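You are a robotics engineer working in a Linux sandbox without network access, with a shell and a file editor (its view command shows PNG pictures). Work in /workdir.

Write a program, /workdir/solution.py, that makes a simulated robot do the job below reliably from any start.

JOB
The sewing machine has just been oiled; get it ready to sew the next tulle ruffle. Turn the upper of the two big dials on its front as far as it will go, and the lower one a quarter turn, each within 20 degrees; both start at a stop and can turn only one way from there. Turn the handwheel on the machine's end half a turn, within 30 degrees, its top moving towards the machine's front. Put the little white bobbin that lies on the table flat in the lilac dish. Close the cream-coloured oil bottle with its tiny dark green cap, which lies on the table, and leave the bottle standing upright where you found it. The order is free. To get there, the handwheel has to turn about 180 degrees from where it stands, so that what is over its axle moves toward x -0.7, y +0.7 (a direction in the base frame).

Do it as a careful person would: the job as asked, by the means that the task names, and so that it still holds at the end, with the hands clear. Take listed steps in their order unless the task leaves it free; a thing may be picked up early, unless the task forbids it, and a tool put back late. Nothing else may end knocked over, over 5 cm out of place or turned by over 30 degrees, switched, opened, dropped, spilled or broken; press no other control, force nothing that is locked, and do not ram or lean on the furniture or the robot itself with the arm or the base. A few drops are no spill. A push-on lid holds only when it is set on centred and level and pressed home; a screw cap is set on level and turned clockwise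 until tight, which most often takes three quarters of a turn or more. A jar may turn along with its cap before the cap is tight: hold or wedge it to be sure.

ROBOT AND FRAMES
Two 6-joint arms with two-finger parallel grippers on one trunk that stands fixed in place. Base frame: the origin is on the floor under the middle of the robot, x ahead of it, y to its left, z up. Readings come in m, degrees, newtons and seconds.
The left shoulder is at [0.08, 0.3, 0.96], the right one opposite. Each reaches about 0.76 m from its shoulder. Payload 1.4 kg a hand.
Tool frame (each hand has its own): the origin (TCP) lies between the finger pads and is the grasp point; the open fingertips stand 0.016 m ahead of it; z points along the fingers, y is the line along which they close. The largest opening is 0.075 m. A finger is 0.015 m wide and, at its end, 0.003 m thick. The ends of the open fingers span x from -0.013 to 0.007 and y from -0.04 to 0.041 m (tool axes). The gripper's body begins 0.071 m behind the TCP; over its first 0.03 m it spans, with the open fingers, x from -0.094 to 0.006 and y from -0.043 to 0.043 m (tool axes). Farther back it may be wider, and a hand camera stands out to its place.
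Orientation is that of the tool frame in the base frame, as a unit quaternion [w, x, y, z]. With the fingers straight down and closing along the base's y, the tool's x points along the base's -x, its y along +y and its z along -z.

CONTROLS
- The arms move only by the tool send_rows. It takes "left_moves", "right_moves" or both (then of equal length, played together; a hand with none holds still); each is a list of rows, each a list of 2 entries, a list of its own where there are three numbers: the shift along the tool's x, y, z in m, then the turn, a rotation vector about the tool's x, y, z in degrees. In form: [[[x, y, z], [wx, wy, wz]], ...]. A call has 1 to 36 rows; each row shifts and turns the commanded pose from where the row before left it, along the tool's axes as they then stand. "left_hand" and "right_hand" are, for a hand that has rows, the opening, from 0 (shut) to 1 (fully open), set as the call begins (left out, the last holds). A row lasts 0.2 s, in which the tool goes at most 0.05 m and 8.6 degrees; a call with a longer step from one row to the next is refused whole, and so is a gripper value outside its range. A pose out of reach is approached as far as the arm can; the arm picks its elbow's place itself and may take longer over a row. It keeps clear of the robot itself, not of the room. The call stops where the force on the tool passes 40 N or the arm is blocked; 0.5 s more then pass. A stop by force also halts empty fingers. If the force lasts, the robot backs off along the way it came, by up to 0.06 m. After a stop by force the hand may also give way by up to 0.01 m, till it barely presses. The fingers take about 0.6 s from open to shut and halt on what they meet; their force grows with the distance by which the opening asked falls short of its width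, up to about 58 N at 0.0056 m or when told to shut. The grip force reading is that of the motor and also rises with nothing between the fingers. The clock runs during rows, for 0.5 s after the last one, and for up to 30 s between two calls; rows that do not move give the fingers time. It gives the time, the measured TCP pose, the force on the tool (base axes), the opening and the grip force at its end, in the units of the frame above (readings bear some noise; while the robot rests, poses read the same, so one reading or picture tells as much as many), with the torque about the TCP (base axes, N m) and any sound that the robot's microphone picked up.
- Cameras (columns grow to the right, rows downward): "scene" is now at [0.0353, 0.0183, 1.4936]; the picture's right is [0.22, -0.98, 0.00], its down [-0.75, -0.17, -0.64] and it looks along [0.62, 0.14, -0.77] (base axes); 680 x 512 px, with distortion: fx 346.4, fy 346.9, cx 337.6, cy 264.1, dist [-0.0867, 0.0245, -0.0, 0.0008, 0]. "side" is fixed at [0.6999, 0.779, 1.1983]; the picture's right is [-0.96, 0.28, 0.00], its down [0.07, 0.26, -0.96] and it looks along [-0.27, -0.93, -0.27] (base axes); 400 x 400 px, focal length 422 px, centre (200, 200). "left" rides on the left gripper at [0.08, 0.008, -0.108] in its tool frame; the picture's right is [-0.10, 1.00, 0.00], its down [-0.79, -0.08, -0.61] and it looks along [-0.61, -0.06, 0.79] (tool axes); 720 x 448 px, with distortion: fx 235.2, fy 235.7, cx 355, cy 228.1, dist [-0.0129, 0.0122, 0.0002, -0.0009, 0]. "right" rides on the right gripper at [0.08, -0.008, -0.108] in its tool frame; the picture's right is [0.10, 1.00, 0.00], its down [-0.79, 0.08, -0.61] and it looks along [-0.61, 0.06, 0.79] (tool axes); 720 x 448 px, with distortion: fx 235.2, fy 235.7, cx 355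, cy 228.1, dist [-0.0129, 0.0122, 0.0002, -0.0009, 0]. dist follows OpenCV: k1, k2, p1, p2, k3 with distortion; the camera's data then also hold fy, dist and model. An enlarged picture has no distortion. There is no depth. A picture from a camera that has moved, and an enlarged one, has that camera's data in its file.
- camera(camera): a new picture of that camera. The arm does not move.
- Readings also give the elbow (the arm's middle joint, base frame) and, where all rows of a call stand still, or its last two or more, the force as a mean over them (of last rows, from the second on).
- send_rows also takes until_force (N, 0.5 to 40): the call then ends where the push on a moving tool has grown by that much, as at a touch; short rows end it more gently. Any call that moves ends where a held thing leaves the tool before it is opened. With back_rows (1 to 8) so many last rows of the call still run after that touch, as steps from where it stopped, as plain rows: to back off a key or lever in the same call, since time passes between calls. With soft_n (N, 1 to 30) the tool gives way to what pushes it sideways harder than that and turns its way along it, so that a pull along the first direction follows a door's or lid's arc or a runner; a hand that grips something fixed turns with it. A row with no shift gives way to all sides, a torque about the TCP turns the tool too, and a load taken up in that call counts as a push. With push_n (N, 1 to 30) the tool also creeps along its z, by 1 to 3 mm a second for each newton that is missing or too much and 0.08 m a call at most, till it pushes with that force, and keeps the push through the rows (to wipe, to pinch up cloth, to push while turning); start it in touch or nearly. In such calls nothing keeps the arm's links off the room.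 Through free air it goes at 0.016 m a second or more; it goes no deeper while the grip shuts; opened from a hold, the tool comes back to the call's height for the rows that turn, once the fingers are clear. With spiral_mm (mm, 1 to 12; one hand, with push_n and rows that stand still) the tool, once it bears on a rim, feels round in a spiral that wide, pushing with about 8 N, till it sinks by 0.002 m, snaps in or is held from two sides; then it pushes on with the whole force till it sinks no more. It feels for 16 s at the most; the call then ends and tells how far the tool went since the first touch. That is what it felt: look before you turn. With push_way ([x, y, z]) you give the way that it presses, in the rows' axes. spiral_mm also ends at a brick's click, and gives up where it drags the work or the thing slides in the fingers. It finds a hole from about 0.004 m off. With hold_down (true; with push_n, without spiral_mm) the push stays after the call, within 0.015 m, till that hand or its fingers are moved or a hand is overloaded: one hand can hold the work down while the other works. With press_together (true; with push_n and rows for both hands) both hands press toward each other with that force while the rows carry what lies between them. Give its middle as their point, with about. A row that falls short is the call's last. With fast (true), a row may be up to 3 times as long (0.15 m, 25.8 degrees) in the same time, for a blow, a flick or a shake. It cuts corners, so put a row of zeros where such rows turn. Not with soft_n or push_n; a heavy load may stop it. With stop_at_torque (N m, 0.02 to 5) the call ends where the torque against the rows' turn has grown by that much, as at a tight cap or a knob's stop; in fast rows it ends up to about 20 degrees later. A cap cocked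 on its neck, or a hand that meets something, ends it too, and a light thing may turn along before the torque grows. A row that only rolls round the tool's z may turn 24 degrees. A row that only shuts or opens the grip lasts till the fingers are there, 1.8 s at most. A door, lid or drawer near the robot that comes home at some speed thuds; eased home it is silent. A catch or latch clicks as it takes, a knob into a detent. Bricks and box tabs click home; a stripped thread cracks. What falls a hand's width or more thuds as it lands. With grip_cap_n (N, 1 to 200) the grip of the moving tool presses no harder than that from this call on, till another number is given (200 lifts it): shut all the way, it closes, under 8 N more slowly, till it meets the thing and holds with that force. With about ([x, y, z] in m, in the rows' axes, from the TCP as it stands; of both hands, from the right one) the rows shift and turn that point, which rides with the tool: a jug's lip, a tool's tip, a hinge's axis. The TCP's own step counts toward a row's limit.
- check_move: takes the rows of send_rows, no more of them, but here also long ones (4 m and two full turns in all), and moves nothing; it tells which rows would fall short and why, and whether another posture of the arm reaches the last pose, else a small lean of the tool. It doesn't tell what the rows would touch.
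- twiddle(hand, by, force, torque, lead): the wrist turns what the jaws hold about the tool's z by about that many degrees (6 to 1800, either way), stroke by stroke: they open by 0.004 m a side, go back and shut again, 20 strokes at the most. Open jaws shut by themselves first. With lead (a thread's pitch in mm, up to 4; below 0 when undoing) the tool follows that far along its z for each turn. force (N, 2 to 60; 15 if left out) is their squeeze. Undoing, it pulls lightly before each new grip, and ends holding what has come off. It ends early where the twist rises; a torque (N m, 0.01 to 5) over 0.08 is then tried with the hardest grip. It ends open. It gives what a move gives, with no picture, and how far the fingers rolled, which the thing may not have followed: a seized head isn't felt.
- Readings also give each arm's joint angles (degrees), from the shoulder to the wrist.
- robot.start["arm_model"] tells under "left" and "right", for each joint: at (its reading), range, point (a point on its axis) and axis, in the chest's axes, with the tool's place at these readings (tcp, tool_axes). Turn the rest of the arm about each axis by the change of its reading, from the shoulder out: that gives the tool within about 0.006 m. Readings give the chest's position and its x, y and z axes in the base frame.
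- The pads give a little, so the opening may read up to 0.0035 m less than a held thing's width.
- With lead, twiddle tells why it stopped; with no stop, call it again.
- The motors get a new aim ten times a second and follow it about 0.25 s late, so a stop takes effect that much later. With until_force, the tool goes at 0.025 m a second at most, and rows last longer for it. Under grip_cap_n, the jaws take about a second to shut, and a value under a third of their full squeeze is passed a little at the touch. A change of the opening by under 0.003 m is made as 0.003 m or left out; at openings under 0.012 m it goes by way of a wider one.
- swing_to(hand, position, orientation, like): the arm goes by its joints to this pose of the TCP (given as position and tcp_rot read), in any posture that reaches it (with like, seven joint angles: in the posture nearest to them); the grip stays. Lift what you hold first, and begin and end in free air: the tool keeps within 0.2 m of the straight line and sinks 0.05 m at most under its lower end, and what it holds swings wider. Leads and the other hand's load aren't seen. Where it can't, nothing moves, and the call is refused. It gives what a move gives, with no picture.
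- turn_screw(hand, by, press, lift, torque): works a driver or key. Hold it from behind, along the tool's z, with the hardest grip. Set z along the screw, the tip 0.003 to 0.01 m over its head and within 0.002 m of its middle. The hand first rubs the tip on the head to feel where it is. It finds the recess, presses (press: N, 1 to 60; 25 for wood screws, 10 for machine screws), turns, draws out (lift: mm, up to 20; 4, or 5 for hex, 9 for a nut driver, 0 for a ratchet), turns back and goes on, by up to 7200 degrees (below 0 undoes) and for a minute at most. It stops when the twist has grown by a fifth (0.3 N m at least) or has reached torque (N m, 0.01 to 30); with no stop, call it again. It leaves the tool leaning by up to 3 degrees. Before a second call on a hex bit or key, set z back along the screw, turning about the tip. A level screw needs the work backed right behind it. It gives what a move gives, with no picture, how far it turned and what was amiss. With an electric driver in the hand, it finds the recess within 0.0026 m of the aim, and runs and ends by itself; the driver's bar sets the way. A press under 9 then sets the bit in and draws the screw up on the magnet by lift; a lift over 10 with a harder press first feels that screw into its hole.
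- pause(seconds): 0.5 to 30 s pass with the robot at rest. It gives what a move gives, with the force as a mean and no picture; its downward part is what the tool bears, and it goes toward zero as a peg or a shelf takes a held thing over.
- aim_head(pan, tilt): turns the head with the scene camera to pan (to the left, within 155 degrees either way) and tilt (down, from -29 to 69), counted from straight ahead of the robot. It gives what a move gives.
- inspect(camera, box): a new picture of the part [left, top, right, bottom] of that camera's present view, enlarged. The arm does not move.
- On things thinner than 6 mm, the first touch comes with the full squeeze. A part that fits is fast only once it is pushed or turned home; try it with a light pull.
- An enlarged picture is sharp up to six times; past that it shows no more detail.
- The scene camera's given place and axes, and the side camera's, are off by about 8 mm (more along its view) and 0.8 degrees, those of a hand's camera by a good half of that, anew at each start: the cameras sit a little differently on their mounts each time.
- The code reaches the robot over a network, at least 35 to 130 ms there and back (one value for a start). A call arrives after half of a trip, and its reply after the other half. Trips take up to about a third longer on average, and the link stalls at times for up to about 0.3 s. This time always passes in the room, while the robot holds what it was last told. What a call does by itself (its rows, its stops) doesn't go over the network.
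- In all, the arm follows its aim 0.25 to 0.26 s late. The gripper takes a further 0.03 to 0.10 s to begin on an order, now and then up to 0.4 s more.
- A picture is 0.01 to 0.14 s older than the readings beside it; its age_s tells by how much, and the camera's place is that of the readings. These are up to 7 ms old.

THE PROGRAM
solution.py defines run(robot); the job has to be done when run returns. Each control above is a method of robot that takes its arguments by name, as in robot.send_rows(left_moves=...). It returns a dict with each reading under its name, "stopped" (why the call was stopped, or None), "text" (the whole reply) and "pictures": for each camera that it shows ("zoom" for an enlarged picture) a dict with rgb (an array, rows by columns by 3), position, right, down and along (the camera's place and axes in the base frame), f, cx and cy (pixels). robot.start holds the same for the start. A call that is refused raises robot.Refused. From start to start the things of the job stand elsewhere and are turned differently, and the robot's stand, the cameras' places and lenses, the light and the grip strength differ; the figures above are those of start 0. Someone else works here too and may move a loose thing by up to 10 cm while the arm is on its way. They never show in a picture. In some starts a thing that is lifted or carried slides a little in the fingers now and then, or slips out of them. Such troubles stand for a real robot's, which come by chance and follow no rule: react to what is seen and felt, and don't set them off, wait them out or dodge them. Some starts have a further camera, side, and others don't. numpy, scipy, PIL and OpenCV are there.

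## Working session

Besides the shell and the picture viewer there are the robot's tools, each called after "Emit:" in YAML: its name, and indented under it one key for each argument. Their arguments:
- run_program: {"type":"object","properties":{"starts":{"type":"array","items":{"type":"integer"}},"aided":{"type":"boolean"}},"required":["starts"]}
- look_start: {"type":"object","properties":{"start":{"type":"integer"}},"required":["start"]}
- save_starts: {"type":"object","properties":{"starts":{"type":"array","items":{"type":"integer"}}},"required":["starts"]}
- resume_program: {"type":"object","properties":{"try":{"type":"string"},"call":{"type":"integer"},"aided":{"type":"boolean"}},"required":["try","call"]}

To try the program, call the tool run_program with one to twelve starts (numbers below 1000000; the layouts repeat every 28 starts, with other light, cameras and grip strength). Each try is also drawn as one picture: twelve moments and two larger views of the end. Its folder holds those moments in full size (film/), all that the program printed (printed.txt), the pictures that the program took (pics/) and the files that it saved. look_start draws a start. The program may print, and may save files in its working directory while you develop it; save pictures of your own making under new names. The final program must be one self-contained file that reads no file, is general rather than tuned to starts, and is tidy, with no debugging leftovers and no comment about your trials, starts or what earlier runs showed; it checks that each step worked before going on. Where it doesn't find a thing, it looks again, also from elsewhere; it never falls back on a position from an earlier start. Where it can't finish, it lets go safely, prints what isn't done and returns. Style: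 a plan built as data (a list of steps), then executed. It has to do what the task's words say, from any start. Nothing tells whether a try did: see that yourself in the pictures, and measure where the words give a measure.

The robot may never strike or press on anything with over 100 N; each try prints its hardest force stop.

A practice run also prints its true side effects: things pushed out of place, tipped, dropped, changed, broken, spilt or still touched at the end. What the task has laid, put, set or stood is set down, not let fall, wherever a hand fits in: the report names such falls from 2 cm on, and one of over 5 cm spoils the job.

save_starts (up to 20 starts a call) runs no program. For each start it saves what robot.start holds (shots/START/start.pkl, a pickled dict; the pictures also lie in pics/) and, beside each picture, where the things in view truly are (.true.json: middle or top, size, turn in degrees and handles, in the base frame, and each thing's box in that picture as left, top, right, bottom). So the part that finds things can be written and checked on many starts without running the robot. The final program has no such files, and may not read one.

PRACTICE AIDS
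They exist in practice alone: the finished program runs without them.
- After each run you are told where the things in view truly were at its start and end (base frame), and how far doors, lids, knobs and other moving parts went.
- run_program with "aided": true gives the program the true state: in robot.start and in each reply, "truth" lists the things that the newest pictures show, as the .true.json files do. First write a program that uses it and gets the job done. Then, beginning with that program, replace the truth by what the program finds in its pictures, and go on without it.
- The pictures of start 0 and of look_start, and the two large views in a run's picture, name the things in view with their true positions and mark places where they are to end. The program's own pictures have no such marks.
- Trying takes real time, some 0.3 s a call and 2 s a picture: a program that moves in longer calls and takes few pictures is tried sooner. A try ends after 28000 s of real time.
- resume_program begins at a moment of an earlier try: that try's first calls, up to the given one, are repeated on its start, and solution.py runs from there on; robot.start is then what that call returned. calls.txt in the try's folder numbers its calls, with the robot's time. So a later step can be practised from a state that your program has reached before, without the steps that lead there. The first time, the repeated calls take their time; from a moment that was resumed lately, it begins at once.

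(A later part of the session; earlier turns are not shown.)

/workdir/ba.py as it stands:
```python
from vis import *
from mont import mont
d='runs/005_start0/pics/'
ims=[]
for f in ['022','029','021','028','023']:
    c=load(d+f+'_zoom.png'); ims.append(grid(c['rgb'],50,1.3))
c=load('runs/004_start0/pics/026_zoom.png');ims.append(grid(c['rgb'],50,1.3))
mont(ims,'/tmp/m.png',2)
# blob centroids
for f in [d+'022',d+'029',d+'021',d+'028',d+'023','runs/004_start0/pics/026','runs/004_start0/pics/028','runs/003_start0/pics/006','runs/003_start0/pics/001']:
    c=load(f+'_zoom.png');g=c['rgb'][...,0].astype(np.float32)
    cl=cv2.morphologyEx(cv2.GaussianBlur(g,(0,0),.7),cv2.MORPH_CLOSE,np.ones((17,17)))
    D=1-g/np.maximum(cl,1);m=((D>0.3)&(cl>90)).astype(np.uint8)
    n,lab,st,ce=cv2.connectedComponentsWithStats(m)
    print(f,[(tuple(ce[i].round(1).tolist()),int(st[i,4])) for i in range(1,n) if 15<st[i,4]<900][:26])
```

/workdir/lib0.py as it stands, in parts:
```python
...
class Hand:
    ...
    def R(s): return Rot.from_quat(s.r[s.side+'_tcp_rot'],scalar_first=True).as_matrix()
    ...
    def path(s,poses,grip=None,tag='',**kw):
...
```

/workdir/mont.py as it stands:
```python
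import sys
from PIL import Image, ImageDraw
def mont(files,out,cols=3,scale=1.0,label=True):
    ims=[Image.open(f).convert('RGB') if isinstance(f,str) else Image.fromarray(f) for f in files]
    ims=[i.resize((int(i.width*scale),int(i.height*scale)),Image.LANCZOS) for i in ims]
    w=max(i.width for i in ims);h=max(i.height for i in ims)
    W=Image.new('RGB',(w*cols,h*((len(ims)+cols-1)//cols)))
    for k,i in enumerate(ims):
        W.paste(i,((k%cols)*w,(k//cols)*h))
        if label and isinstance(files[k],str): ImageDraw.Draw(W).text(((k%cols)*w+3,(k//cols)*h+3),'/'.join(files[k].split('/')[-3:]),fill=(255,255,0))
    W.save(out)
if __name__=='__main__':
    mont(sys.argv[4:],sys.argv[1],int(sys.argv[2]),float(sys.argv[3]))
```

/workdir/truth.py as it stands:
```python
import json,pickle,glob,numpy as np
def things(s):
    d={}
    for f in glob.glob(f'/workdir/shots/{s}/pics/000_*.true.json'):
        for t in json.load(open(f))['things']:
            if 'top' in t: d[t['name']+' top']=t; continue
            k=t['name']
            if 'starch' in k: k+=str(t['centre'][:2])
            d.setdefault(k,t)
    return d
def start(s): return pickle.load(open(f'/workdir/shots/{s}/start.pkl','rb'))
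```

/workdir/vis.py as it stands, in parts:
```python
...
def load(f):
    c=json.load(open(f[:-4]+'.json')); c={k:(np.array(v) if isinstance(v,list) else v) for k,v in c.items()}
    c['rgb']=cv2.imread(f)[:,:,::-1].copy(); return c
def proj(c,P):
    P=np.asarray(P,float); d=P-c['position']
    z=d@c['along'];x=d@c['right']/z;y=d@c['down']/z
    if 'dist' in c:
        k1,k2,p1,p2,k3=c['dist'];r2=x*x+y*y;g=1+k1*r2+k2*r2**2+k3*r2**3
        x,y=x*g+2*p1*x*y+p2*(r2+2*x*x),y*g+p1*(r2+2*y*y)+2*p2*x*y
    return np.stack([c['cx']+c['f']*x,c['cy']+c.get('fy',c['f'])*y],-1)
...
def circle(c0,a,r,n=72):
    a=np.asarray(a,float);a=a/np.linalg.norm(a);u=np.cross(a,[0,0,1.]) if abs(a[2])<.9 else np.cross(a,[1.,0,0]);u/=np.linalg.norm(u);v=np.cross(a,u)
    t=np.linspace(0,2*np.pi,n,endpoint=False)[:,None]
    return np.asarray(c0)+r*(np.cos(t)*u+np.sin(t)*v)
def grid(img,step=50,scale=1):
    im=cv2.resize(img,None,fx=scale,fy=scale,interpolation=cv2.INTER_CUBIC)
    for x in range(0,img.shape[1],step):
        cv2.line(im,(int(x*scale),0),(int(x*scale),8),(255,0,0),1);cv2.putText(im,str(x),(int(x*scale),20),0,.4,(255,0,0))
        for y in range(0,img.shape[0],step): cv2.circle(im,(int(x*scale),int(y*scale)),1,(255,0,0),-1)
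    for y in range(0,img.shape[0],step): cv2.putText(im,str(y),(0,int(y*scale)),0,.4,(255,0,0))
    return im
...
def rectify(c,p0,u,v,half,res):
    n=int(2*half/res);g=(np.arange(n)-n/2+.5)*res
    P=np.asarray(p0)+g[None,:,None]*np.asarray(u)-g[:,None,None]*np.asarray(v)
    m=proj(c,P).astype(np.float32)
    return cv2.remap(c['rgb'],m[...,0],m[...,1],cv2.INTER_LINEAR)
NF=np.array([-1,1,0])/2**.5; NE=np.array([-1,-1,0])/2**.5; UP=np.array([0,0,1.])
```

View /workdir/pics/m1.png

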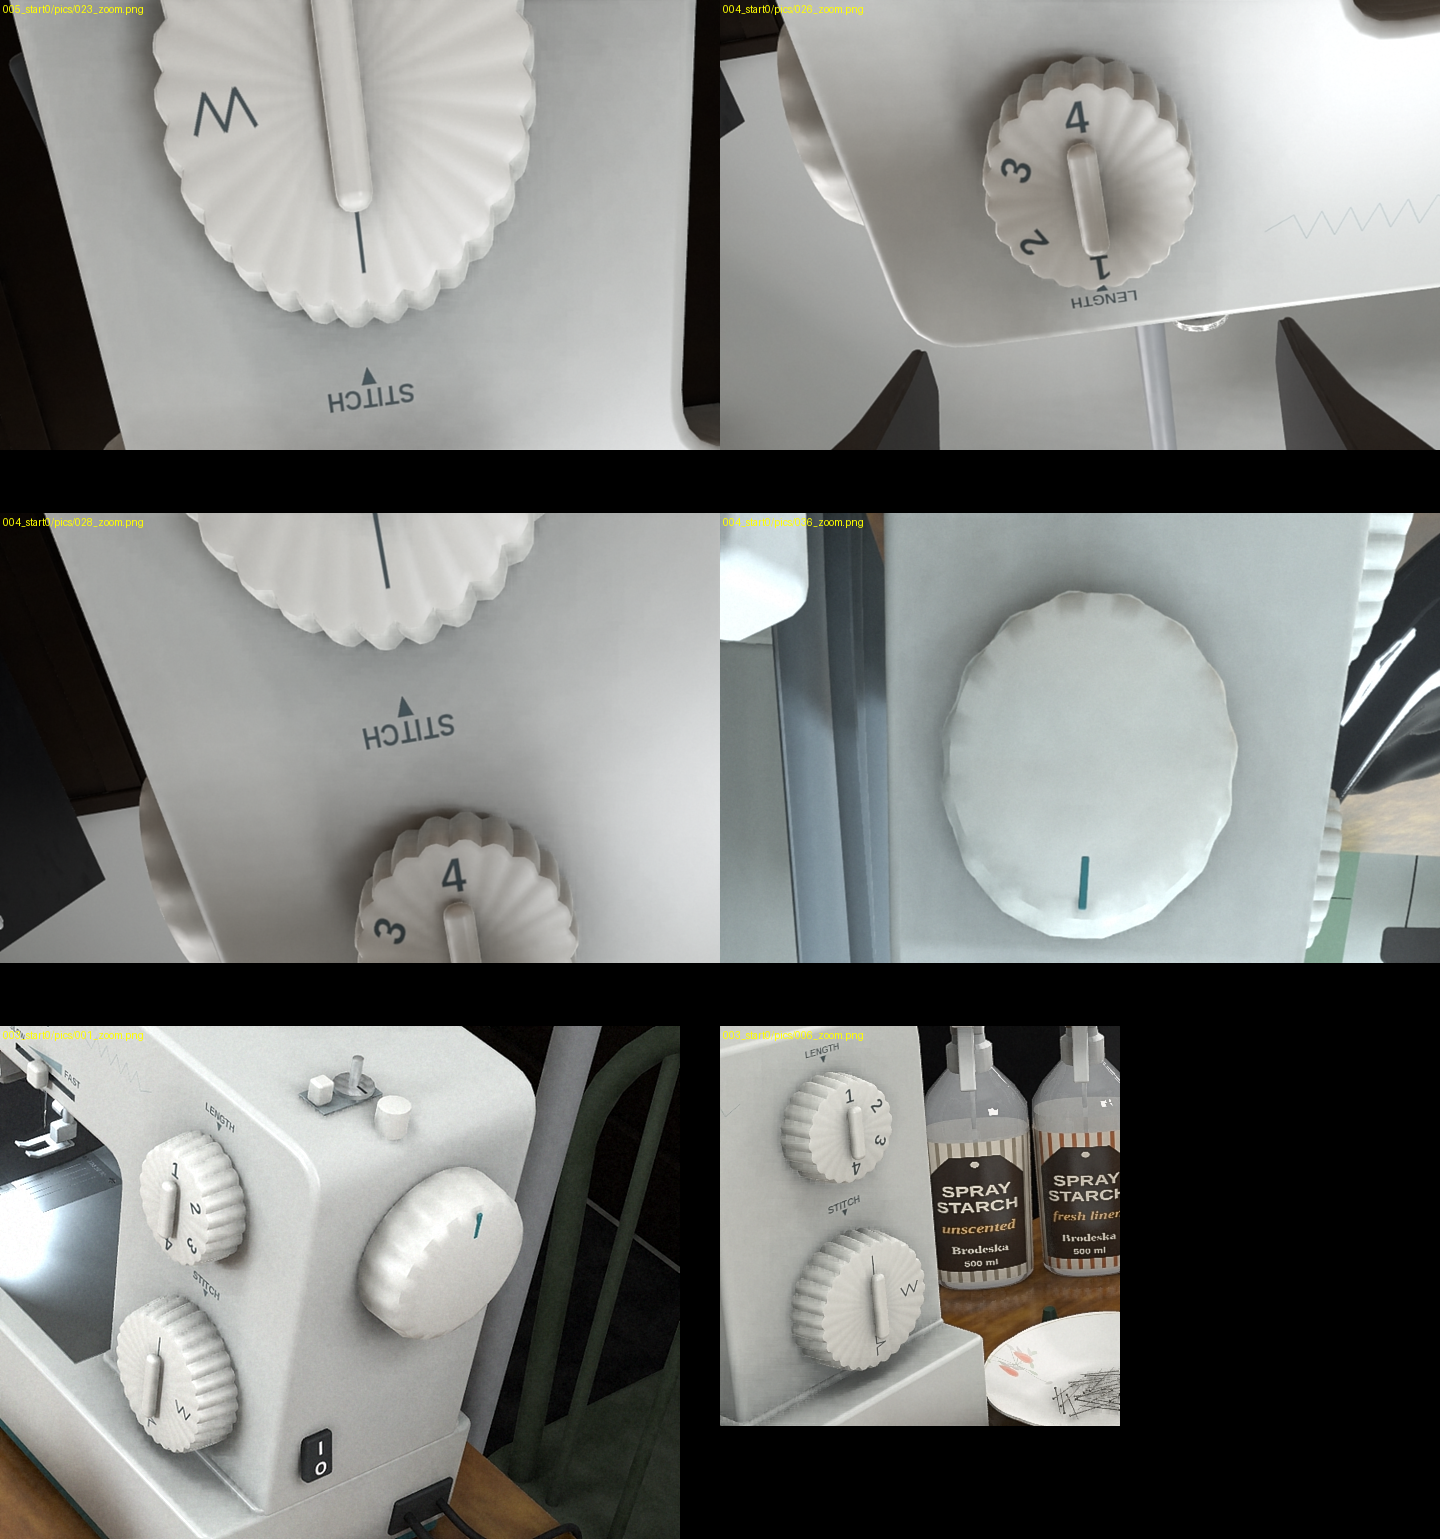

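```bash
cd /workdir; python3 ba.py; python3 -c "
from vis import *
from mont import mont
ims=[grid(load(f)['rgb'],50,s) for f,s in [('runs/003_start0/pics/001_zoom.png',1.6),('runs/003_start0/pics/006_zoom.png',2),('runs/005_start0/pics/081_zoom.png',1.5),('runs/005_start0/pics/021_zoom.png',1.5)]]
mont(ims,'pics/m1.png',2)"
```

```text
runs/005_start0/pics/022 [((329.6, 2.1), 25), ((439.8, 11.6), 25), ((294.5, 22.5), 69), ((366.9, 57.5), 521), ((285.2, 119.6), 492), ((300.3, 217.0), 432), ((387.4, 251.7), 328), ((632.7, 247.3), 63), ((385.3, 291.6), 123), ((61.6, 296.2), 29), ((413.7, 306.1), 83), ((429.2, 302.9), 52), ((396.7, 308.0), 99), ((380.8, 309.0), 86), ((365.1, 313.1), 57), ((350.2, 312.8), 86), ((547.4, 339.7), 19)]
runs/005_start0/pics/029 [((254.0, 2.3), 100), ((444.4, 1.4), 47), ((341.2, 40.2), 361), ((217.6, 37.3), 21), ((327.0, 96.0), 361), ((336.3, 67.8), 31), ((195.7, 97.2), 24), ((190.6, 136.2), 23), ((245.3, 169.6), 460), ((332.8, 169.4), 29), ((93.0, 185.8), 33), ((362.6, 265.7), 137), ((567.7, 249.5), 53), ((1.3, 262.0), 61), ((131.8, 286.4), 20), ((299.7, 298.4), 22), ((333.9, 307.0), 36), ((368.9, 307.0), 34), ((362.9, 330.1), 88), ((396.8, 341.4), 82), ((383.4, 344.9), 57), ((363.8, 347.0), 59), ((373.1, 343.8), 31), ((333.2, 348.0), 91), ((349.8, 346.2), 79), ((423.2, 404.6), 27)]
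runs/005_start0/pics/021 [((245.0, 44.6), 482), ((326.1, 39.7), 227), ((45.0, 17.1), 124), ((3.0, 15.3), 55), ((20.3, 16.9), 26), ((27.1, 17.6), 16), ((13.3, 18.2), 18), ((276.8, 44.2), 186), ((3.9, 43.4), 40), ((22.7, 44.4), 30), ((6.5, 51.6), 32), ((22.5, 75.5), 28), ((39.5, 76.1), 27), ((346.3, 109.8), 63), ((36.3, 116.1), 95), ((280.7, 124.4), 38), ((298.2, 138.0), 24), ((350.4, 179.5), 32), ((2.5, 186.3), 54), ((369.8, 186.9), 26), ((351.2, 190.7), 20), ((362.4, 189.2), 19), ((334.1, 191.4), 32), ((343.5, 190.4), 26), ((222.8, 204.4), 27), ((52.2, 207.7), 39)]
runs/005_start0/pics/028 [((14.8, 1.7), 27), ((261.1, 27.1), 554), ((334.9, 32.7), 265), ((2.8, 23.9), 38), ((28.0, 20.8), 24), ((44.2, 19.4), 22), ((80.3, 55.3), 26), ((41.7, 56.6), 110), ((286.4, 83.4), 131), ((632.3, 85.9), 674), ((200.1, 89.8), 40), ((17.5, 86.2), 29), ((2.6, 120.9), 36), ((42.4, 131.0), 83), ((88.2, 132.3), 31), ((150.0, 134.3), 32), ((351.7, 136.3), 44), ((467.1, 132.7), 132), ((83.1, 180.6), 693), ((223.8, 152.2), 87), ((335.8, 160.3), 18), ((56.4, 167.4), 26), ((100.4, 168.5), 70), ((351.7, 172.7), 30), ((371.0, 179.2), 24), ((335.5, 182.5), 27)]
runs/005_start0/pics/023 [((319.1, 84.8), 535), ((162.7, 16.4), 25), ((158.9, 71.9), 29), ((222.2, 110.7), 760), ((164.8, 127.7), 18), ((359.9, 241.6), 239), ((301.6, 310.9), 18), ((338.0, 319.9), 19), ((368.0, 378.0), 136), ((406.0, 392.2), 125), ((379.7, 396.0), 53), ((391.1, 397.5), 90), ((369.7, 400.3), 91), ((353.7, 399.8), 112), ((335.5, 402.2), 138), ((117.6, 428.4), 27)]
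runs/004_start0/pics/026 [((636.1, 2.5), 32), ((61.7, 21.7), 24), ((334.0, 63.4), 287), ((384.5, 60.2), 50), ((2.5, 79.0), 86), ((298.6, 84.9), 76), ((357.1, 117.5), 329), ((20.6, 118.1), 53), ((2.4, 133.9), 32), ((356.2, 142.1), 43), ((296.1, 168.7), 297), ((313.1, 242.4), 246), ((380.2, 265.8), 182), ((381.9, 288.4), 43), ((413.7, 293.7), 26), ((390.1, 298.0), 55), ((402.6, 296.2), 39), ((378.3, 299.0), 48), ((367.2, 302.3), 26), ((356.2, 302.5), 41), ((480.9, 320.3), 240), ((567.0, 319.5), 52), ((198.4, 351.7), 54), ((116.4, 446.8), 38), ((706.9, 446.5), 59)]
runs/004_start0/pics/028 [((380.9, 36.7), 340), ((406.2, 126.8), 20), ((365.5, 129.2), 26), ((404.0, 195.8), 169), ((445.7, 211.3), 159), ((430.2, 217.5), 109), ((417.9, 216.3), 70), ((407.6, 221.2), 108), ((390.4, 221.2), 139), ((371.5, 224.7), 165), ((423.8, 308.8), 383), ((482.1, 302.1), 60), ((514.8, 314.9), 16), ((453.8, 362.4), 362), ((101.4, 363.3), 45), ((453.4, 388.2), 49), ((389.8, 416.0), 335), ((12.2, 427.1), 43), ((2.1, 434.6), 24)]
runs/003_start0/pics/006 [((346.8, 1.9), 17), ((369.1, 3.1), 19), ((379.3, 3.1), 34), ((234.0, 9.8), 85), ((102.7, 32.0), 17), ((396.9, 43.9), 57), ((207.8, 60.7), 183), ((129.1, 70.2), 40), ((313.0, 131.0), 824), ((156.3, 79.1), 48), ((129.1, 109.6), 159), ((62.9, 105.4), 16), ((320.5, 118.9), 66), ((159.7, 114.5), 45), ((216.9, 126.7), 63), ((250.5, 131.6), 87), ((384.1, 119.9), 16), ((63.8, 125.0), 29), ((365.0, 123.2), 49), ((255.4, 126.2), 20), ((274.6, 129.6), 22), ((135.4, 141.4), 49), ((80.6, 146.8), 16), ((366.4, 152.1), 17), ((352.4, 152.9), 17), ((241.4, 163.9), 17)]
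runs/003_start0/pics/001 [((469.2, 2.5), 57), ((23.6, 26.6), 121), ((53.2, 51.7), 409), ((9.5, 36.8), 127), ((358.3, 31.0), 25), ((59.0, 42.6), 24), ((341.4, 70.6), 621), ((364.2, 57.3), 121), ((534.1, 55.7), 162), ((50.7, 87.8), 329), ((211.2, 83.8), 17), ((76.6, 98.3), 207), ((328.5, 87.2), 18), ((218.5, 99.7), 19), ((231.4, 100.9), 16), ((59.0, 110.3), 70), ((36.8, 120.2), 158), ((100.5, 118.0), 22), ((238.3, 196.1), 597), ((50.9, 135.1), 435), ((175.0, 144.7), 43), ((119.2, 154.6), 20), ((409.9, 163.3), 69), ((111.8, 154.2), 23), ((175.2, 185.4), 343), ((2.7, 157.7), 17)]
```

View /workdir/pics/m1.png

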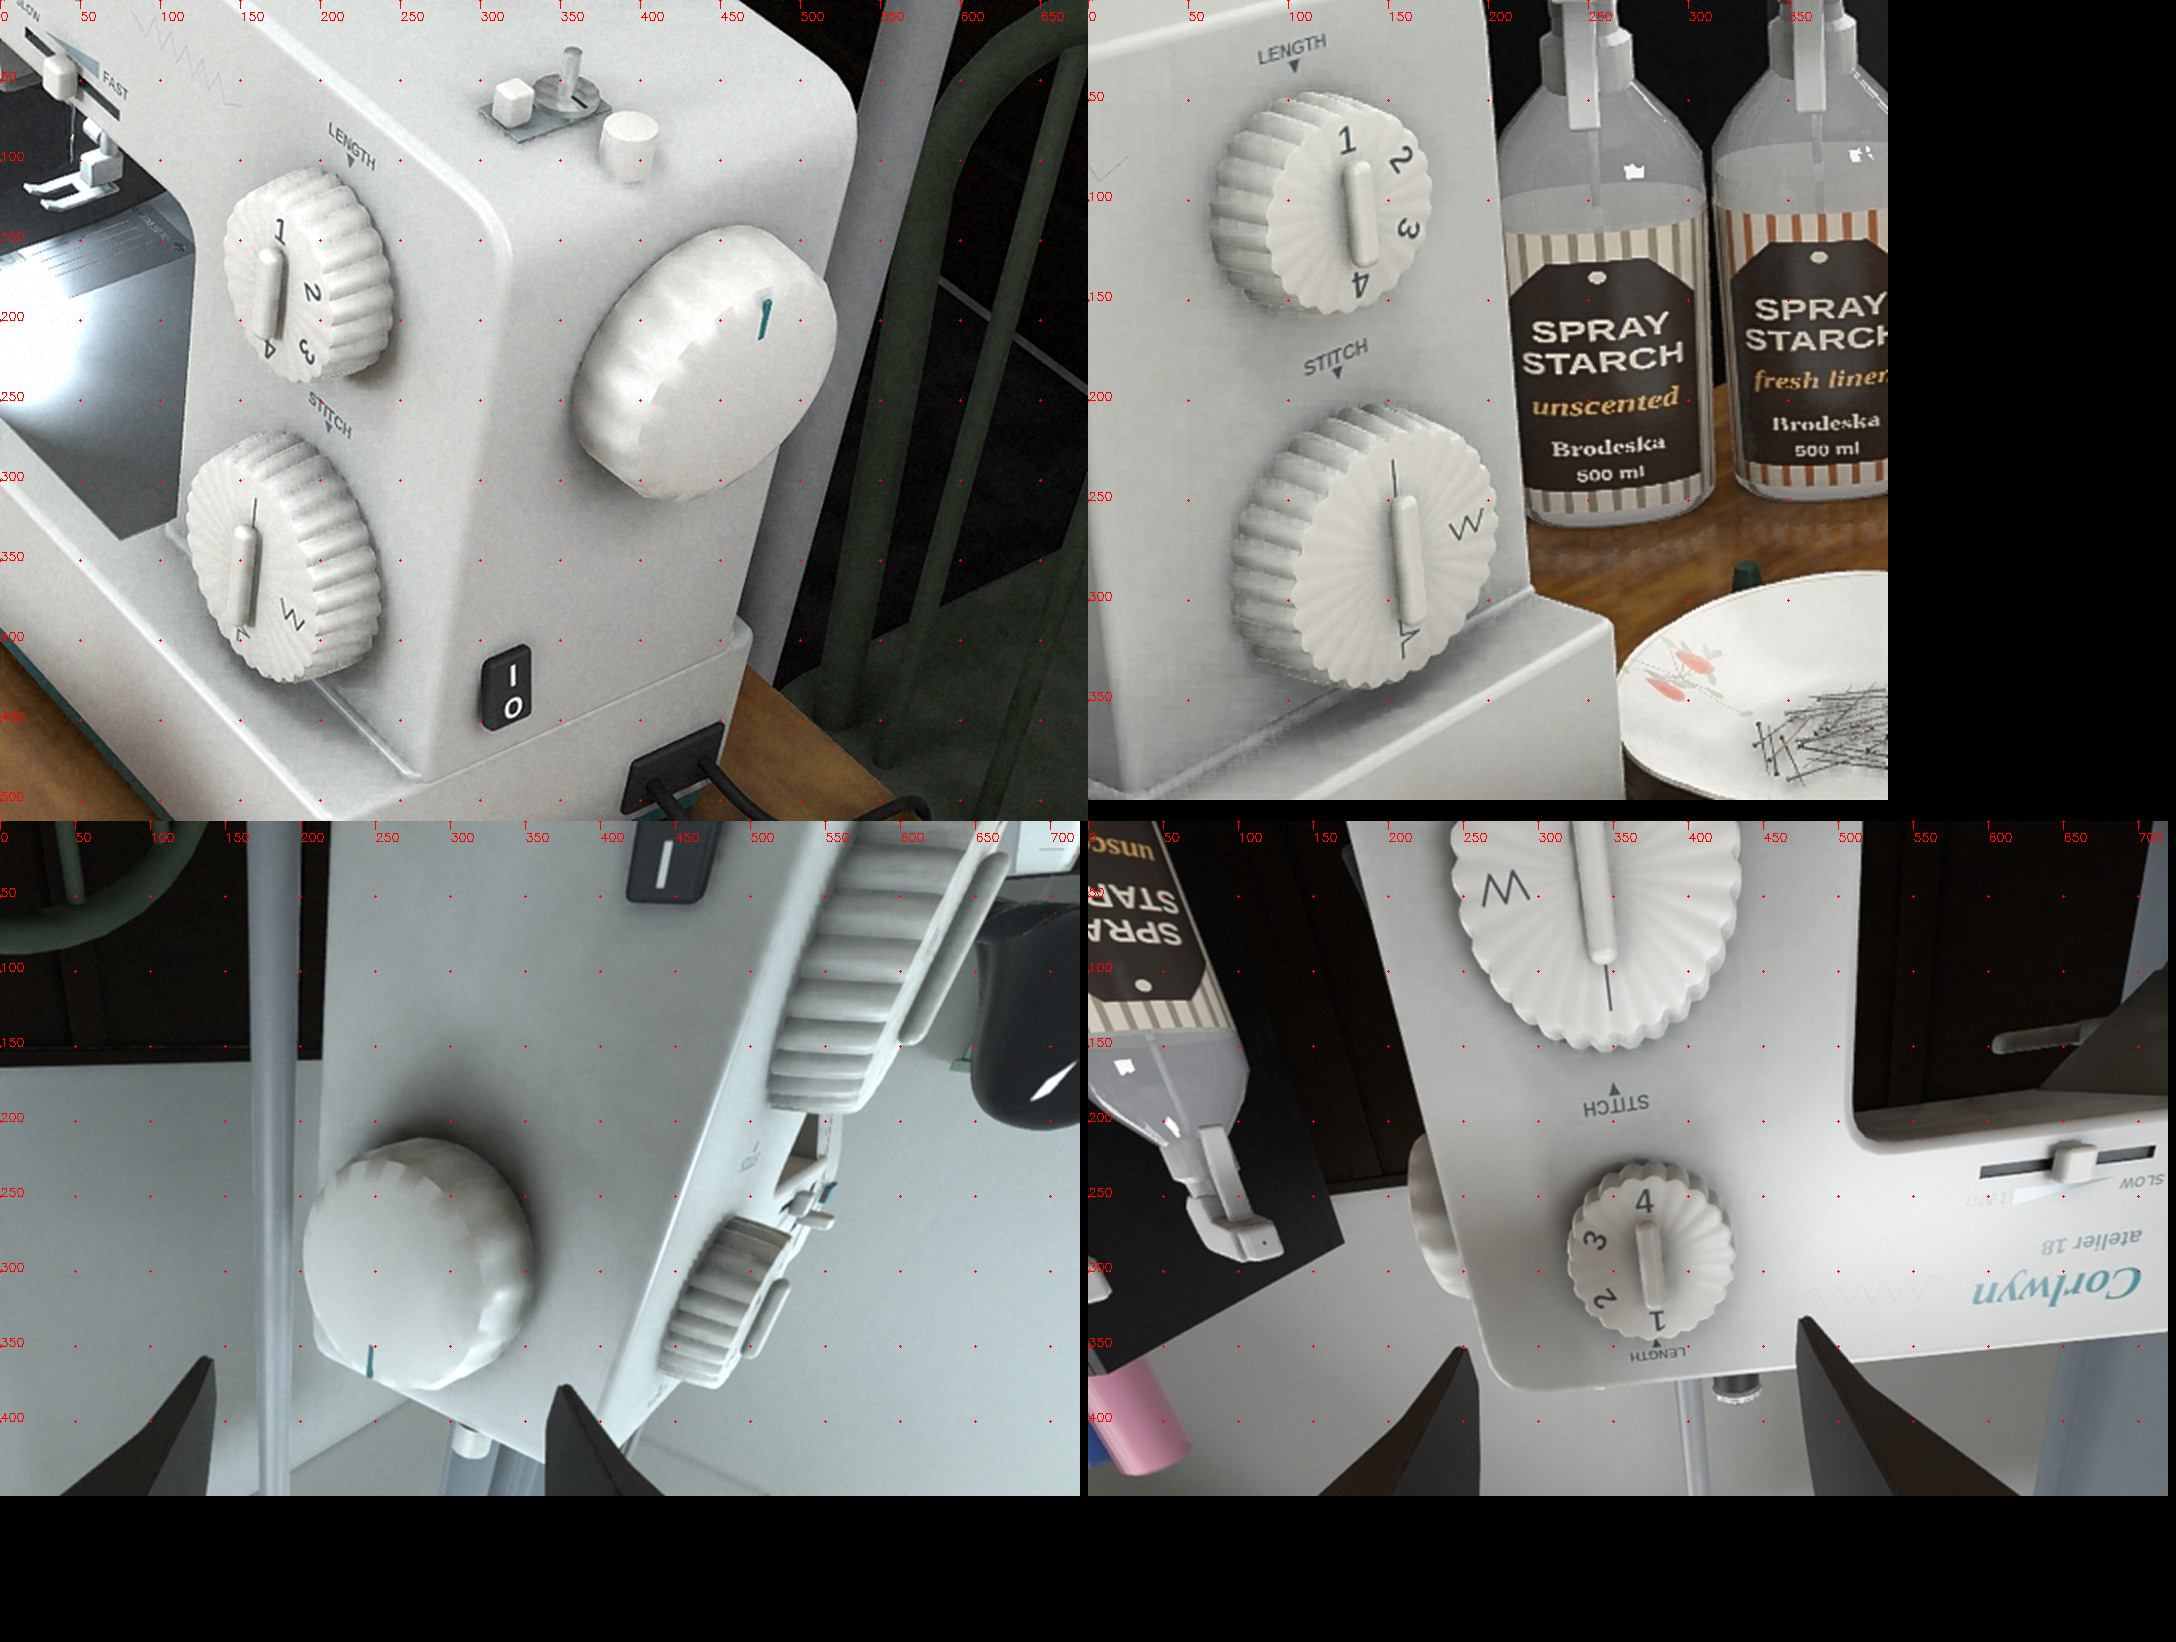

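```bash
cd /workdir; cat > ba2.py <<'E'
from vis import *
from scipy.optimize import least_squares
from scipy.spatial.transform import Rotation as Rot
import pickle
from mont import mont
np.set_printoptions(precision=4,suppress=True,linewidth=200)
O=np.array([0.7793,-0.0012,0]);M=np.c_[NE,NF,UP]
obs={ 'S':{'003_start0/pics/001':dict(tU=(218.5,99.7),L=(208,81),H=(231.4,100.9),d1=(175,144.7),d2=(195.5,182.5),d3=(191.5,219.5),d4=(168.5,218),tL=(205.3,266),S=(196,251),H2=(216,269),le=(159.5,312),W=(182,384),to=(480,188),ti=(476,211),swI=(320.5,422))},
'T':{'003_start0/pics/006':dict(tU=(102.7,32),L=(87,29),H=(116,21),d1=(129.1,70.2),d2=(156.3,79.1),d3=(159.7,114.5),d4=(135.4,141.4),tL=(124.5,185.5),S=(110.5,183),H2=(137,173),le=(152.3,229.5),W=(188.5,262))},
'A':{'005_start0/pics/022':dict(d4=(366.9,57.5),d3=(285.2,119.6),d2=(300.3,217.0),d1=(387.4,251.7),tU=(385.3,291.6),L=(429.2,302.9),H=(350.2,312.8)),'005_start0/pics/023':dict(W=(222.2,110.7),le=(363,272),tL=(368,378),S=(406,392.2),H2=(335.5,402.2))},
'B':{'005_start0/pics/029':dict(W=(245.3,169.6),le=(364.5,284.5),tL=(362.9,330.1),S=(396.8,341.4),H2=(333.2,348)),'005_start0/pics/028':dict(d4=(372,249),d3=(338.5,270),d2=(343.5,303))},
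'C':{'004_start0/pics/026':dict(d4=(357.1,117.5),d3=(296.1,168.7),d2=(313.1,242.4),d1=(380.2,265.8),L=(413.7,293.7),H=(356.2,302.5)),'004_start0/pics/028':dict(le=(387,74),tL=(404,195.8),S=(445.7,211.3),H2=(371.5,224.7),d4=(453.8,362.4),d3=(389.8,416))},
'D':{'005_start0/pics/081':dict(ti=(247,350),to=(246,370),swI=(443,28),tL=(503,217))}}
P0=dict(tU=(-.069,.067,1.003),L=(-.079,.067,1.008),H=(-.059,.067,1.008),d1=(-.069,.085,.99),d2=(-.052,.085,.981),d3=(-.052,.085,.961),d4=(-.069,.085,.952),tL=(-.066,.067,.915),S=(-.075,.067,.92),H2=(-.057,.067,.92),le=(-.066,.085,.903),W=(-.042,.085,.873),to=(.028,0,.993),ti=(.028,0,.981),swI=(.004,.044,.866))
names=list(P0);cams=list(obs);pics={f:load('runs/'+f+'_zoom.png') for o in obs.values() for f in o}
def moved(c,x):
    c=dict(c);R=Rot.from_rotvec(x[3:]).as_matrix();c['position']=c['position']+x[:3]
    for k in('right','down','along'):c[k]=R@c[k]
    return c
def res(x):
    P=dict(zip(names,x[:3*len(names)].reshape(-1,3)));X=x[3*len(names):].reshape(-1,6);r=[]
    for k,xc in zip(cams,X):
        for f,o in obs[k].items():
            c=moved(pics[f],xc)
            for n,u in o.items(): r+=list((proj(c,O+M@P[n])-u)/1.0)
        r+=list(xc[:3]/.012)+list(xc[3:]/(.014 if k in 'ST' else .07))
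    s=2e-4
    for n in('tU','L','H','tL','S','H2'): r.append((P[n][1]-P['tU'][1])/s)
    r.append((P['tU'][1]-.067)/.0005)
    for n in('d2','d3','d4'): r.append((P[n][1]-P['d1'][1])/s)
    r+=[(P['W'][1]-P['le'][1])/s,(P['tU'][0]+.069)/5e-4,(P['tL'][0]+.066)/5e-4,(P['le'][0]-P['tL'][0])/s,(P['d4'][0]-P['tU'][0])/3e-4,(P['W'][2]-.873)/4e-4,((P['d2'][2]+P['d3'][2])/2-.971)/4e-4,P['to'][1]/5e-4,P['ti'][1]/5e-4,(P['to'][0]-P['ti'][0])/5e-4,(P['L'][2]-P['H'][2])/5e-4,(P['S'][2]-P['H2'][2])/s,(P['swI'][1]-.044)/5e-4]
    return np.array(r)
x=least_squares(res,np.r_[np.array(list(P0.values())).ravel(),np.zeros(6*len(cams))],loss='soft_l1',x_scale=.001).x
print(np.sqrt(np.mean(res(x)**2)))
for n,p in zip(names,x.reshape(-1,3)):print(n,p)
X=x[3*len(names):].reshape(-1,6);C={}
for k,xc in zip(cams,X):
    print(k,xc[:3]*1000,np.degrees(xc[3:]))
    for f in obs[k]:C[f]=moved(pics[f],xc)
pickle.dump(C,open('ba2.pkl','wb'))
E
python3 ba2.py
```

```text
0.9383075178003638
tU [-0.0697  0.0672  1.0072]
L [-0.0793  0.0672  1.0112]
H [-0.061   0.0672  1.0114]
d1 [-0.0712  0.0868  0.9902]
d2 [-0.0545  0.0867  0.9808]
d3 [-0.0543  0.0868  0.9611]
d4 [-0.0711  0.0868  0.9515]
tL [-0.0653  0.0672  0.9208]
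S [-0.0738  0.0672  0.9249]
H2 [-0.0568  0.0673  0.925 ]
le [-0.0674  0.0892  0.9013]
W [-0.0449  0.0892  0.873 ]
to [0.0286 0.0001 0.9977]
ti [ 0.029  -0.0001  0.9866]
swI [0.0054 0.0438 0.8675]
S [ 4.1486  2.1808 -8.4628] [-0.5754 -0.1383  1.236 ]
T [ 0.0939  8.7288 -6.8062] [0.0322 0.9034 0.6459]
A [-4.2075 -1.3388  5.1321] [ 0.3216 -1.574   1.1383]
B [-2.387  -0.6194  5.5147] [ 0.2254 -1.2851  0.9815]
C [-5.1929  1.096   6.8835] [ 0.4805 -1.4579  1.2378]
D [-2.4478 -1.5455  4.4238] [-0.9021  4.0438 -0.622 ]
```

```bash
cd /workdir; sed -i "s/loss='soft_l1',x_scale=.001/x_scale=.001/" ba2.py; cat >> ba2.py <<'E'
P=dict(zip(names,x.reshape(-1,3)))
for k in cams:
    for f,o in obs[k].items(): print(f,{n:tuple((proj(C[f],O+M@P[n])-u).round(1).tolist()) for n,u in o.items()})
E
python3 ba2.py; cat runs/005_start0/pics/022_zoom.json
```

```text
0.6906215957182099
tU [-0.0699  0.0673  1.007 ]
L [-0.0797  0.0673  1.011 ]
H [-0.0613  0.0673  1.0112]
d1 [-0.0707  0.0869  0.9901]
d2 [-0.054   0.0868  0.9807]
d3 [-0.0536  0.0869  0.9611]
d4 [-0.0703  0.0869  0.9515]
tL [-0.0651  0.0673  0.9207]
S [-0.0734  0.0673  0.9247]
H2 [-0.0564  0.0674  0.9249]
le [-0.0659  0.0893  0.9012]
W [-0.0433  0.0892  0.8731]
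to [0.0291 0.0001 0.9989]
ti [ 0.0295 -0.0001  0.9878]
swI [0.0069 0.0437 0.8682]
S [ 1.8171  0.7603 -6.2254] [-0.9329 -0.1298  1.5686]
T [-3.9037  8.2192 -7.862 ] [-0.0902  1.3518  1.0996]
A [-10.2697  -6.5708   5.9707] [ 0.2081 -1.0286  3.1347]
B [-8.2824 -6.3353  5.3071] [-0.2053 -0.8641  3.095 ]
C [-11.0749  -3.6109   7.5063] [ 0.3385 -0.8844  3.3999]
D [-4.0153 -3.3381  8.5574] [-1.4972  4.8445 -0.4853]
003_start0/pics/001 {'tU': (-0.3, -0.1), 'L': (-1.5, -0.5), 'H': (-0.7, 0.1), 'd1': (1.6, 0.1), 'd2': (0.7, 0.2), 'd3': (0.7, 0.5), 'd4': (0.8, 0.1), 'tL': (-1.2, -0.3), 'S': (-1.0, -1.8), 'H2': (-0.4, -0.4), 'le': (1.5, 0.4), 'W': (0.4, 1.0), 'to': (0.1, 0.5), 'ti': (-0.4, -0.5), 'swI': (-0.3, 0.6)}
003_start0/pics/006 {'tU': (-0.1, 0.3), 'L': (-1.0, -0.2), 'H': (-0.4, -0.1), 'd1': (0.8, 0.0), 'd2': (0.9, 0.6), 'd3': (0.6, 0.4), 'd4': (0.8, -0.2), 'tL': (-1.3, -0.0), 'S': (-0.6, 0.3), 'H2': (-1.2, 0.2), 'le': (0.8, -0.8), 'W': (0.8, -0.4)}
005_start0/pics/022 {'d4': (-0.3, -0.0), 'd3': (0.2, -0.1), 'd2': (0.4, -0.1), 'd1': (0.5, 0.1), 'tU': (-0.0, 0.1), 'L': (-0.5, -0.0), 'H': (-0.1, -0.2)}
005_start0/pics/023 {'W': (0.0, -0.4), 'le': (-1.1, 0.2), 'tL': (1.4, 0.1), 'S': (-0.3, 0.6), 'H2': (-0.1, -0.1)}
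005_start0/pics/029 {'W': (0.6, 0.5), 'le': (-1.0, -0.0), 'tL': (1.2, -0.5), 'S': (-0.4, -0.8), 'H2': (-0.3, -0.3)}
005_start0/pics/028 {'d4': (0.2, 0.2), 'd3': (-0.2, 0.4), 'd2': (-0.2, 1.1)}
004_start0/pics/026 {'d4': (-0.0, -0.1), 'd3': (0.3, 0.0), 'd2': (0.2, -0.0), 'd1': (0.3, -0.2), 'L': (-0.6, 0.0), 'H': (-0.3, 0.2)}
004_start0/pics/028 {'le': (-0.8, 0.1), 'tL': (1.6, -0.1), 'S': (-0.3, 0.2), 'H2': (-0.4, -0.4), 'd4': (-0.1, 0.0), 'd3': (0.2, 0.3)}
005_start0/pics/081 {'ti': (0.2, -0.3), 'to': (-0.5, 0.4), 'swI': (0.1, 0.3), 'tL': (0.2, -0.4)}
{"position": [0.634, 0.2512, 0.9108], "right": [0.7169, 0.6908, 0.094], "down": [-0.3801, 0.2741, 0.8834], "along": [0.5845, -0.6691, 0.4591], "f": 1016.9, "cx": 350.9, "cy": 389.8, "age_s": 0.043}
```

```bash
cd /workdir; python3 - <<'E'
s=open('ba2.py').read()
s=s.replace("(P['tU'][0]+.069)/5e-4,(P['tL'][0]+.066)/5e-4,(P['le'][0]-P['tL'][0])/s,(P['d4'][0]-P['tU'][0])/3e-4,","(P['d4'][0]+.069)/5e-4,(P['le'][0]+.066)/5e-4,(P['d4'][0]-P['d1'][0])/3e-4,")
open('ba2.py','w').write(s)
E
python3 ba2.py; python3 - <<'E'
import sys; sys.path.insert(0,'/workdir')
from truth import *
import numpy as np
NF=np.array([-1,1,0])/2**.5; NE=np.array([-1,-1,0])/2**.5
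seen=set()
for s in range(28):
    d=things(s);o=np.array(d['handwheel']['pivot'])
    if tuple(o) in seen: continue
    seen.add(tuple(o))
    print(s,o,[[round(float((np.array(d[k][kk])-o)@a),4) for a in (NE,NF)] for k in('stitch length dial','stitch pattern dial','handwheel') for kk in('pivot','centre')])
E
```

```text
0.31243260423686303
tU [-0.0666  0.0671  1.0073]
L [-0.0762  0.067   1.0113]
H [-0.0579  0.0672  1.0116]
d1 [-0.0689  0.0867  0.9902]
d2 [-0.0522  0.0867  0.9808]
d3 [-0.0522  0.0868  0.9612]
d4 [-0.0691  0.0867  0.9516]
tL [-0.0628  0.0671  0.921 ]
S [-0.0713  0.0671  0.9251]
H2 [-0.0543  0.0672  0.9251]
le [-0.0659  0.0892  0.9014]
W [-0.0435  0.0891  0.873 ]
to [0.0309 0.0001 0.9964]
ti [ 0.0312 -0.0001  0.9852]
swI [0.0068 0.0439 0.8666]
S [  2.1693   4.6851 -11.6504] [-0.2993 -0.2779  0.7159]
T [ 2.732   7.9294 -6.3322] [0.0918 0.4769 0.1397]
A [-0.4625  1.3842  4.4721] [ 0.4172 -2.0431 -0.7213]
B [0.8378 2.1709 5.6671] [ 0.5694 -1.6603 -0.8316]
C [-2.019   3.0741  6.5033] [ 0.6138 -1.9133 -0.6278]
D [-2.4548 -1.7946 -0.9421] [-0.2242  2.9291 -0.7026]
003_start0/pics/001 {'tU': (0.2, 0.2), 'L': (-1.2, 0.1), 'H': (0.1, 0.2), 'd1': (0.5, 0.1), 'd2': (0.2, -0.1), 'd3': (0.3, 0.3), 'd4': (-0.1, 0.0), 'tL': (0.0, 0.4), 'S': (-0.5, -1.4), 'H2': (0.6, -0.1), 'le': (0.1, -0.4), 'W': (0.1, 0.6), 'to': (0.2, 0.3), 'ti': (-0.3, -0.3), 'swI': (-0.1, 0.2)}
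003_start0/pics/006 {'tU': (0.3, 0.0), 'L': (-0.4, -0.1), 'H': (-0.1, -0.7), 'd1': (-0.1, 0.4), 'd2': (-0.1, 0.3), 'd3': (-0.2, 0.3), 'd4': (0.2, 0.2), 'tL': (0.1, -0.4), 'S': (0.5, 0.2), 'H2': (-0.5, -0.2), 'le': (-0.0, -0.2), 'W': (0.3, 0.1)}
005_start0/pics/022 {'d4': (-0.3, -0.1), 'd3': (-0.1, 0.1), 'd2': (-0.1, 0.0), 'd1': (0.4, 0.2), 'tU': (0.2, 0.1), 'L': (-0.3, 0.1), 'H': (0.0, -0.4)}
005_start0/pics/023 {'W': (0.0, 0.1), 'le': (0.2, -0.2), 'tL': (0.0, 0.0), 'S': (-0.1, 0.1), 'H2': (0.1, 0.0)}
005_start0/pics/029 {'W': (0.2, 0.1), 'le': (-0.3, 0.1), 'tL': (0.0, -0.1), 'S': (-0.2, -0.2), 'H2': (0.0, -0.3)}
005_start0/pics/028 {'d4': (0.4, 0.2), 'd3': (-0.1, -0.2), 'd2': (-0.0, 0.6)}
004_start0/pics/026 {'d4': (-0.1, 0.0), 'd3': (0.2, -0.0), 'd2': (0.0, -0.3), 'd1': (0.2, -0.1), 'L': (-0.2, 0.3), 'H': (0.1, -0.1)}
004_start0/pics/028 {'le': (0.0, -0.0), 'tL': (0.2, 0.1), 'S': (-0.1, -0.1), 'H2': (-0.1, -0.2), 'd4': (-0.2, 0.2), 'd3': (0.1, 0.2)}
005_start0/pics/081 {'ti': (0.2, -0.3), 'to': (-0.3, 0.3), 'swI': (0.0, 0.1), 'tL': (0.1, -0.2)}
0 [ 0.779 -0.001  0.964] [[-0.0686, 0.0672], [-0.0686, 0.0785], [-0.0658, 0.0672], [-0.0658, 0.0785], [0.0, 0.0], [0.0148, -0.0007]]
1 [0.638 0.14  0.964] [[-0.0693, 0.0679], [-0.0686, 0.0785], [-0.0658, 0.0686], [-0.0658, 0.0799], [0.0, 0.0], [0.0141, -0.0]]
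5 [0.673 0.034 0.964] [[-0.0693, 0.0679], [-0.0686, 0.0785], [-0.0665, 0.0679], [-0.0665, 0.0792], [0.0, 0.0], [0.0141, 0.0]]
7 [0.638 0.069 0.964] [[-0.0693, 0.0679], [-0.0693, 0.0792], [-0.0658, 0.0686], [-0.0658, 0.0799], [0.0, 0.0], [0.0141, -0.0]]
26 [0.602 0.034 0.964] [[-0.0693, 0.0679], [-0.0693, 0.0778], [-0.0665, 0.0679], [-0.0665, 0.0792], [0.0, 0.0], [0.0141, 0.0]]
```

```bash
cd /workdir; cat > rect.py <<'E'
from vis import *
import pickle
from mont import mont
C=pickle.load(open('ba2.pkl','rb'))
O=np.array([0.7793,-0.0012,0]);W=lambda e,f,z:O+e*NE+f*NF+z*UP
def g(im,half,res):
    im=im.copy();n=im.shape[0]
    for k in range(-int(half*200),int(half*200)+1):
        x=int(n/2+k*.005/res)
        cv2.putText(im,str(k*5),(x-6,12),0,.33,(255,0,0));cv2.putText(im,str(-k*5),(0,x+4),0,.33,(255,0,0))
        for j in range(-int(half*200),int(half*200)+1): cv2.circle(im,(x,int(n/2+j*.005/res)),1,(255,0,0),-1)
    return im
ims=[]
for f,p,u,h in [('005_start0/pics/022',W(-.069,.0867,.971),NE,.03),('005_start0/pics/029',W(-.066,.0892,.873),NE,.04),('003_start0/pics/006',W(-.066,.0892,.873),NE,.04),('005_start0/pics/022',W(-.069,.0671,1.005),NE,.02),('005_start0/pics/023',W(-.066,.0671,.92),NE,.02),('005_start0/pics/021',W(-.19,.0671,.98),NE,.06)]:
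    res=2*h/600;ims.append(g(rectify(C[f],p,u,UP,h,res),h,res))
mont(ims,'pics/m1.png',3)
E
python3 rect.py
```

```text
Traceback (most recent call last):
  File "/workdir/rect.py", line 15, in <module>
    res=2*h/600;ims.append(g(rectify(C[f],p,u,UP,h,res),h,res))
                                     ~^^^
KeyError: '005_start0/pics/021'
```

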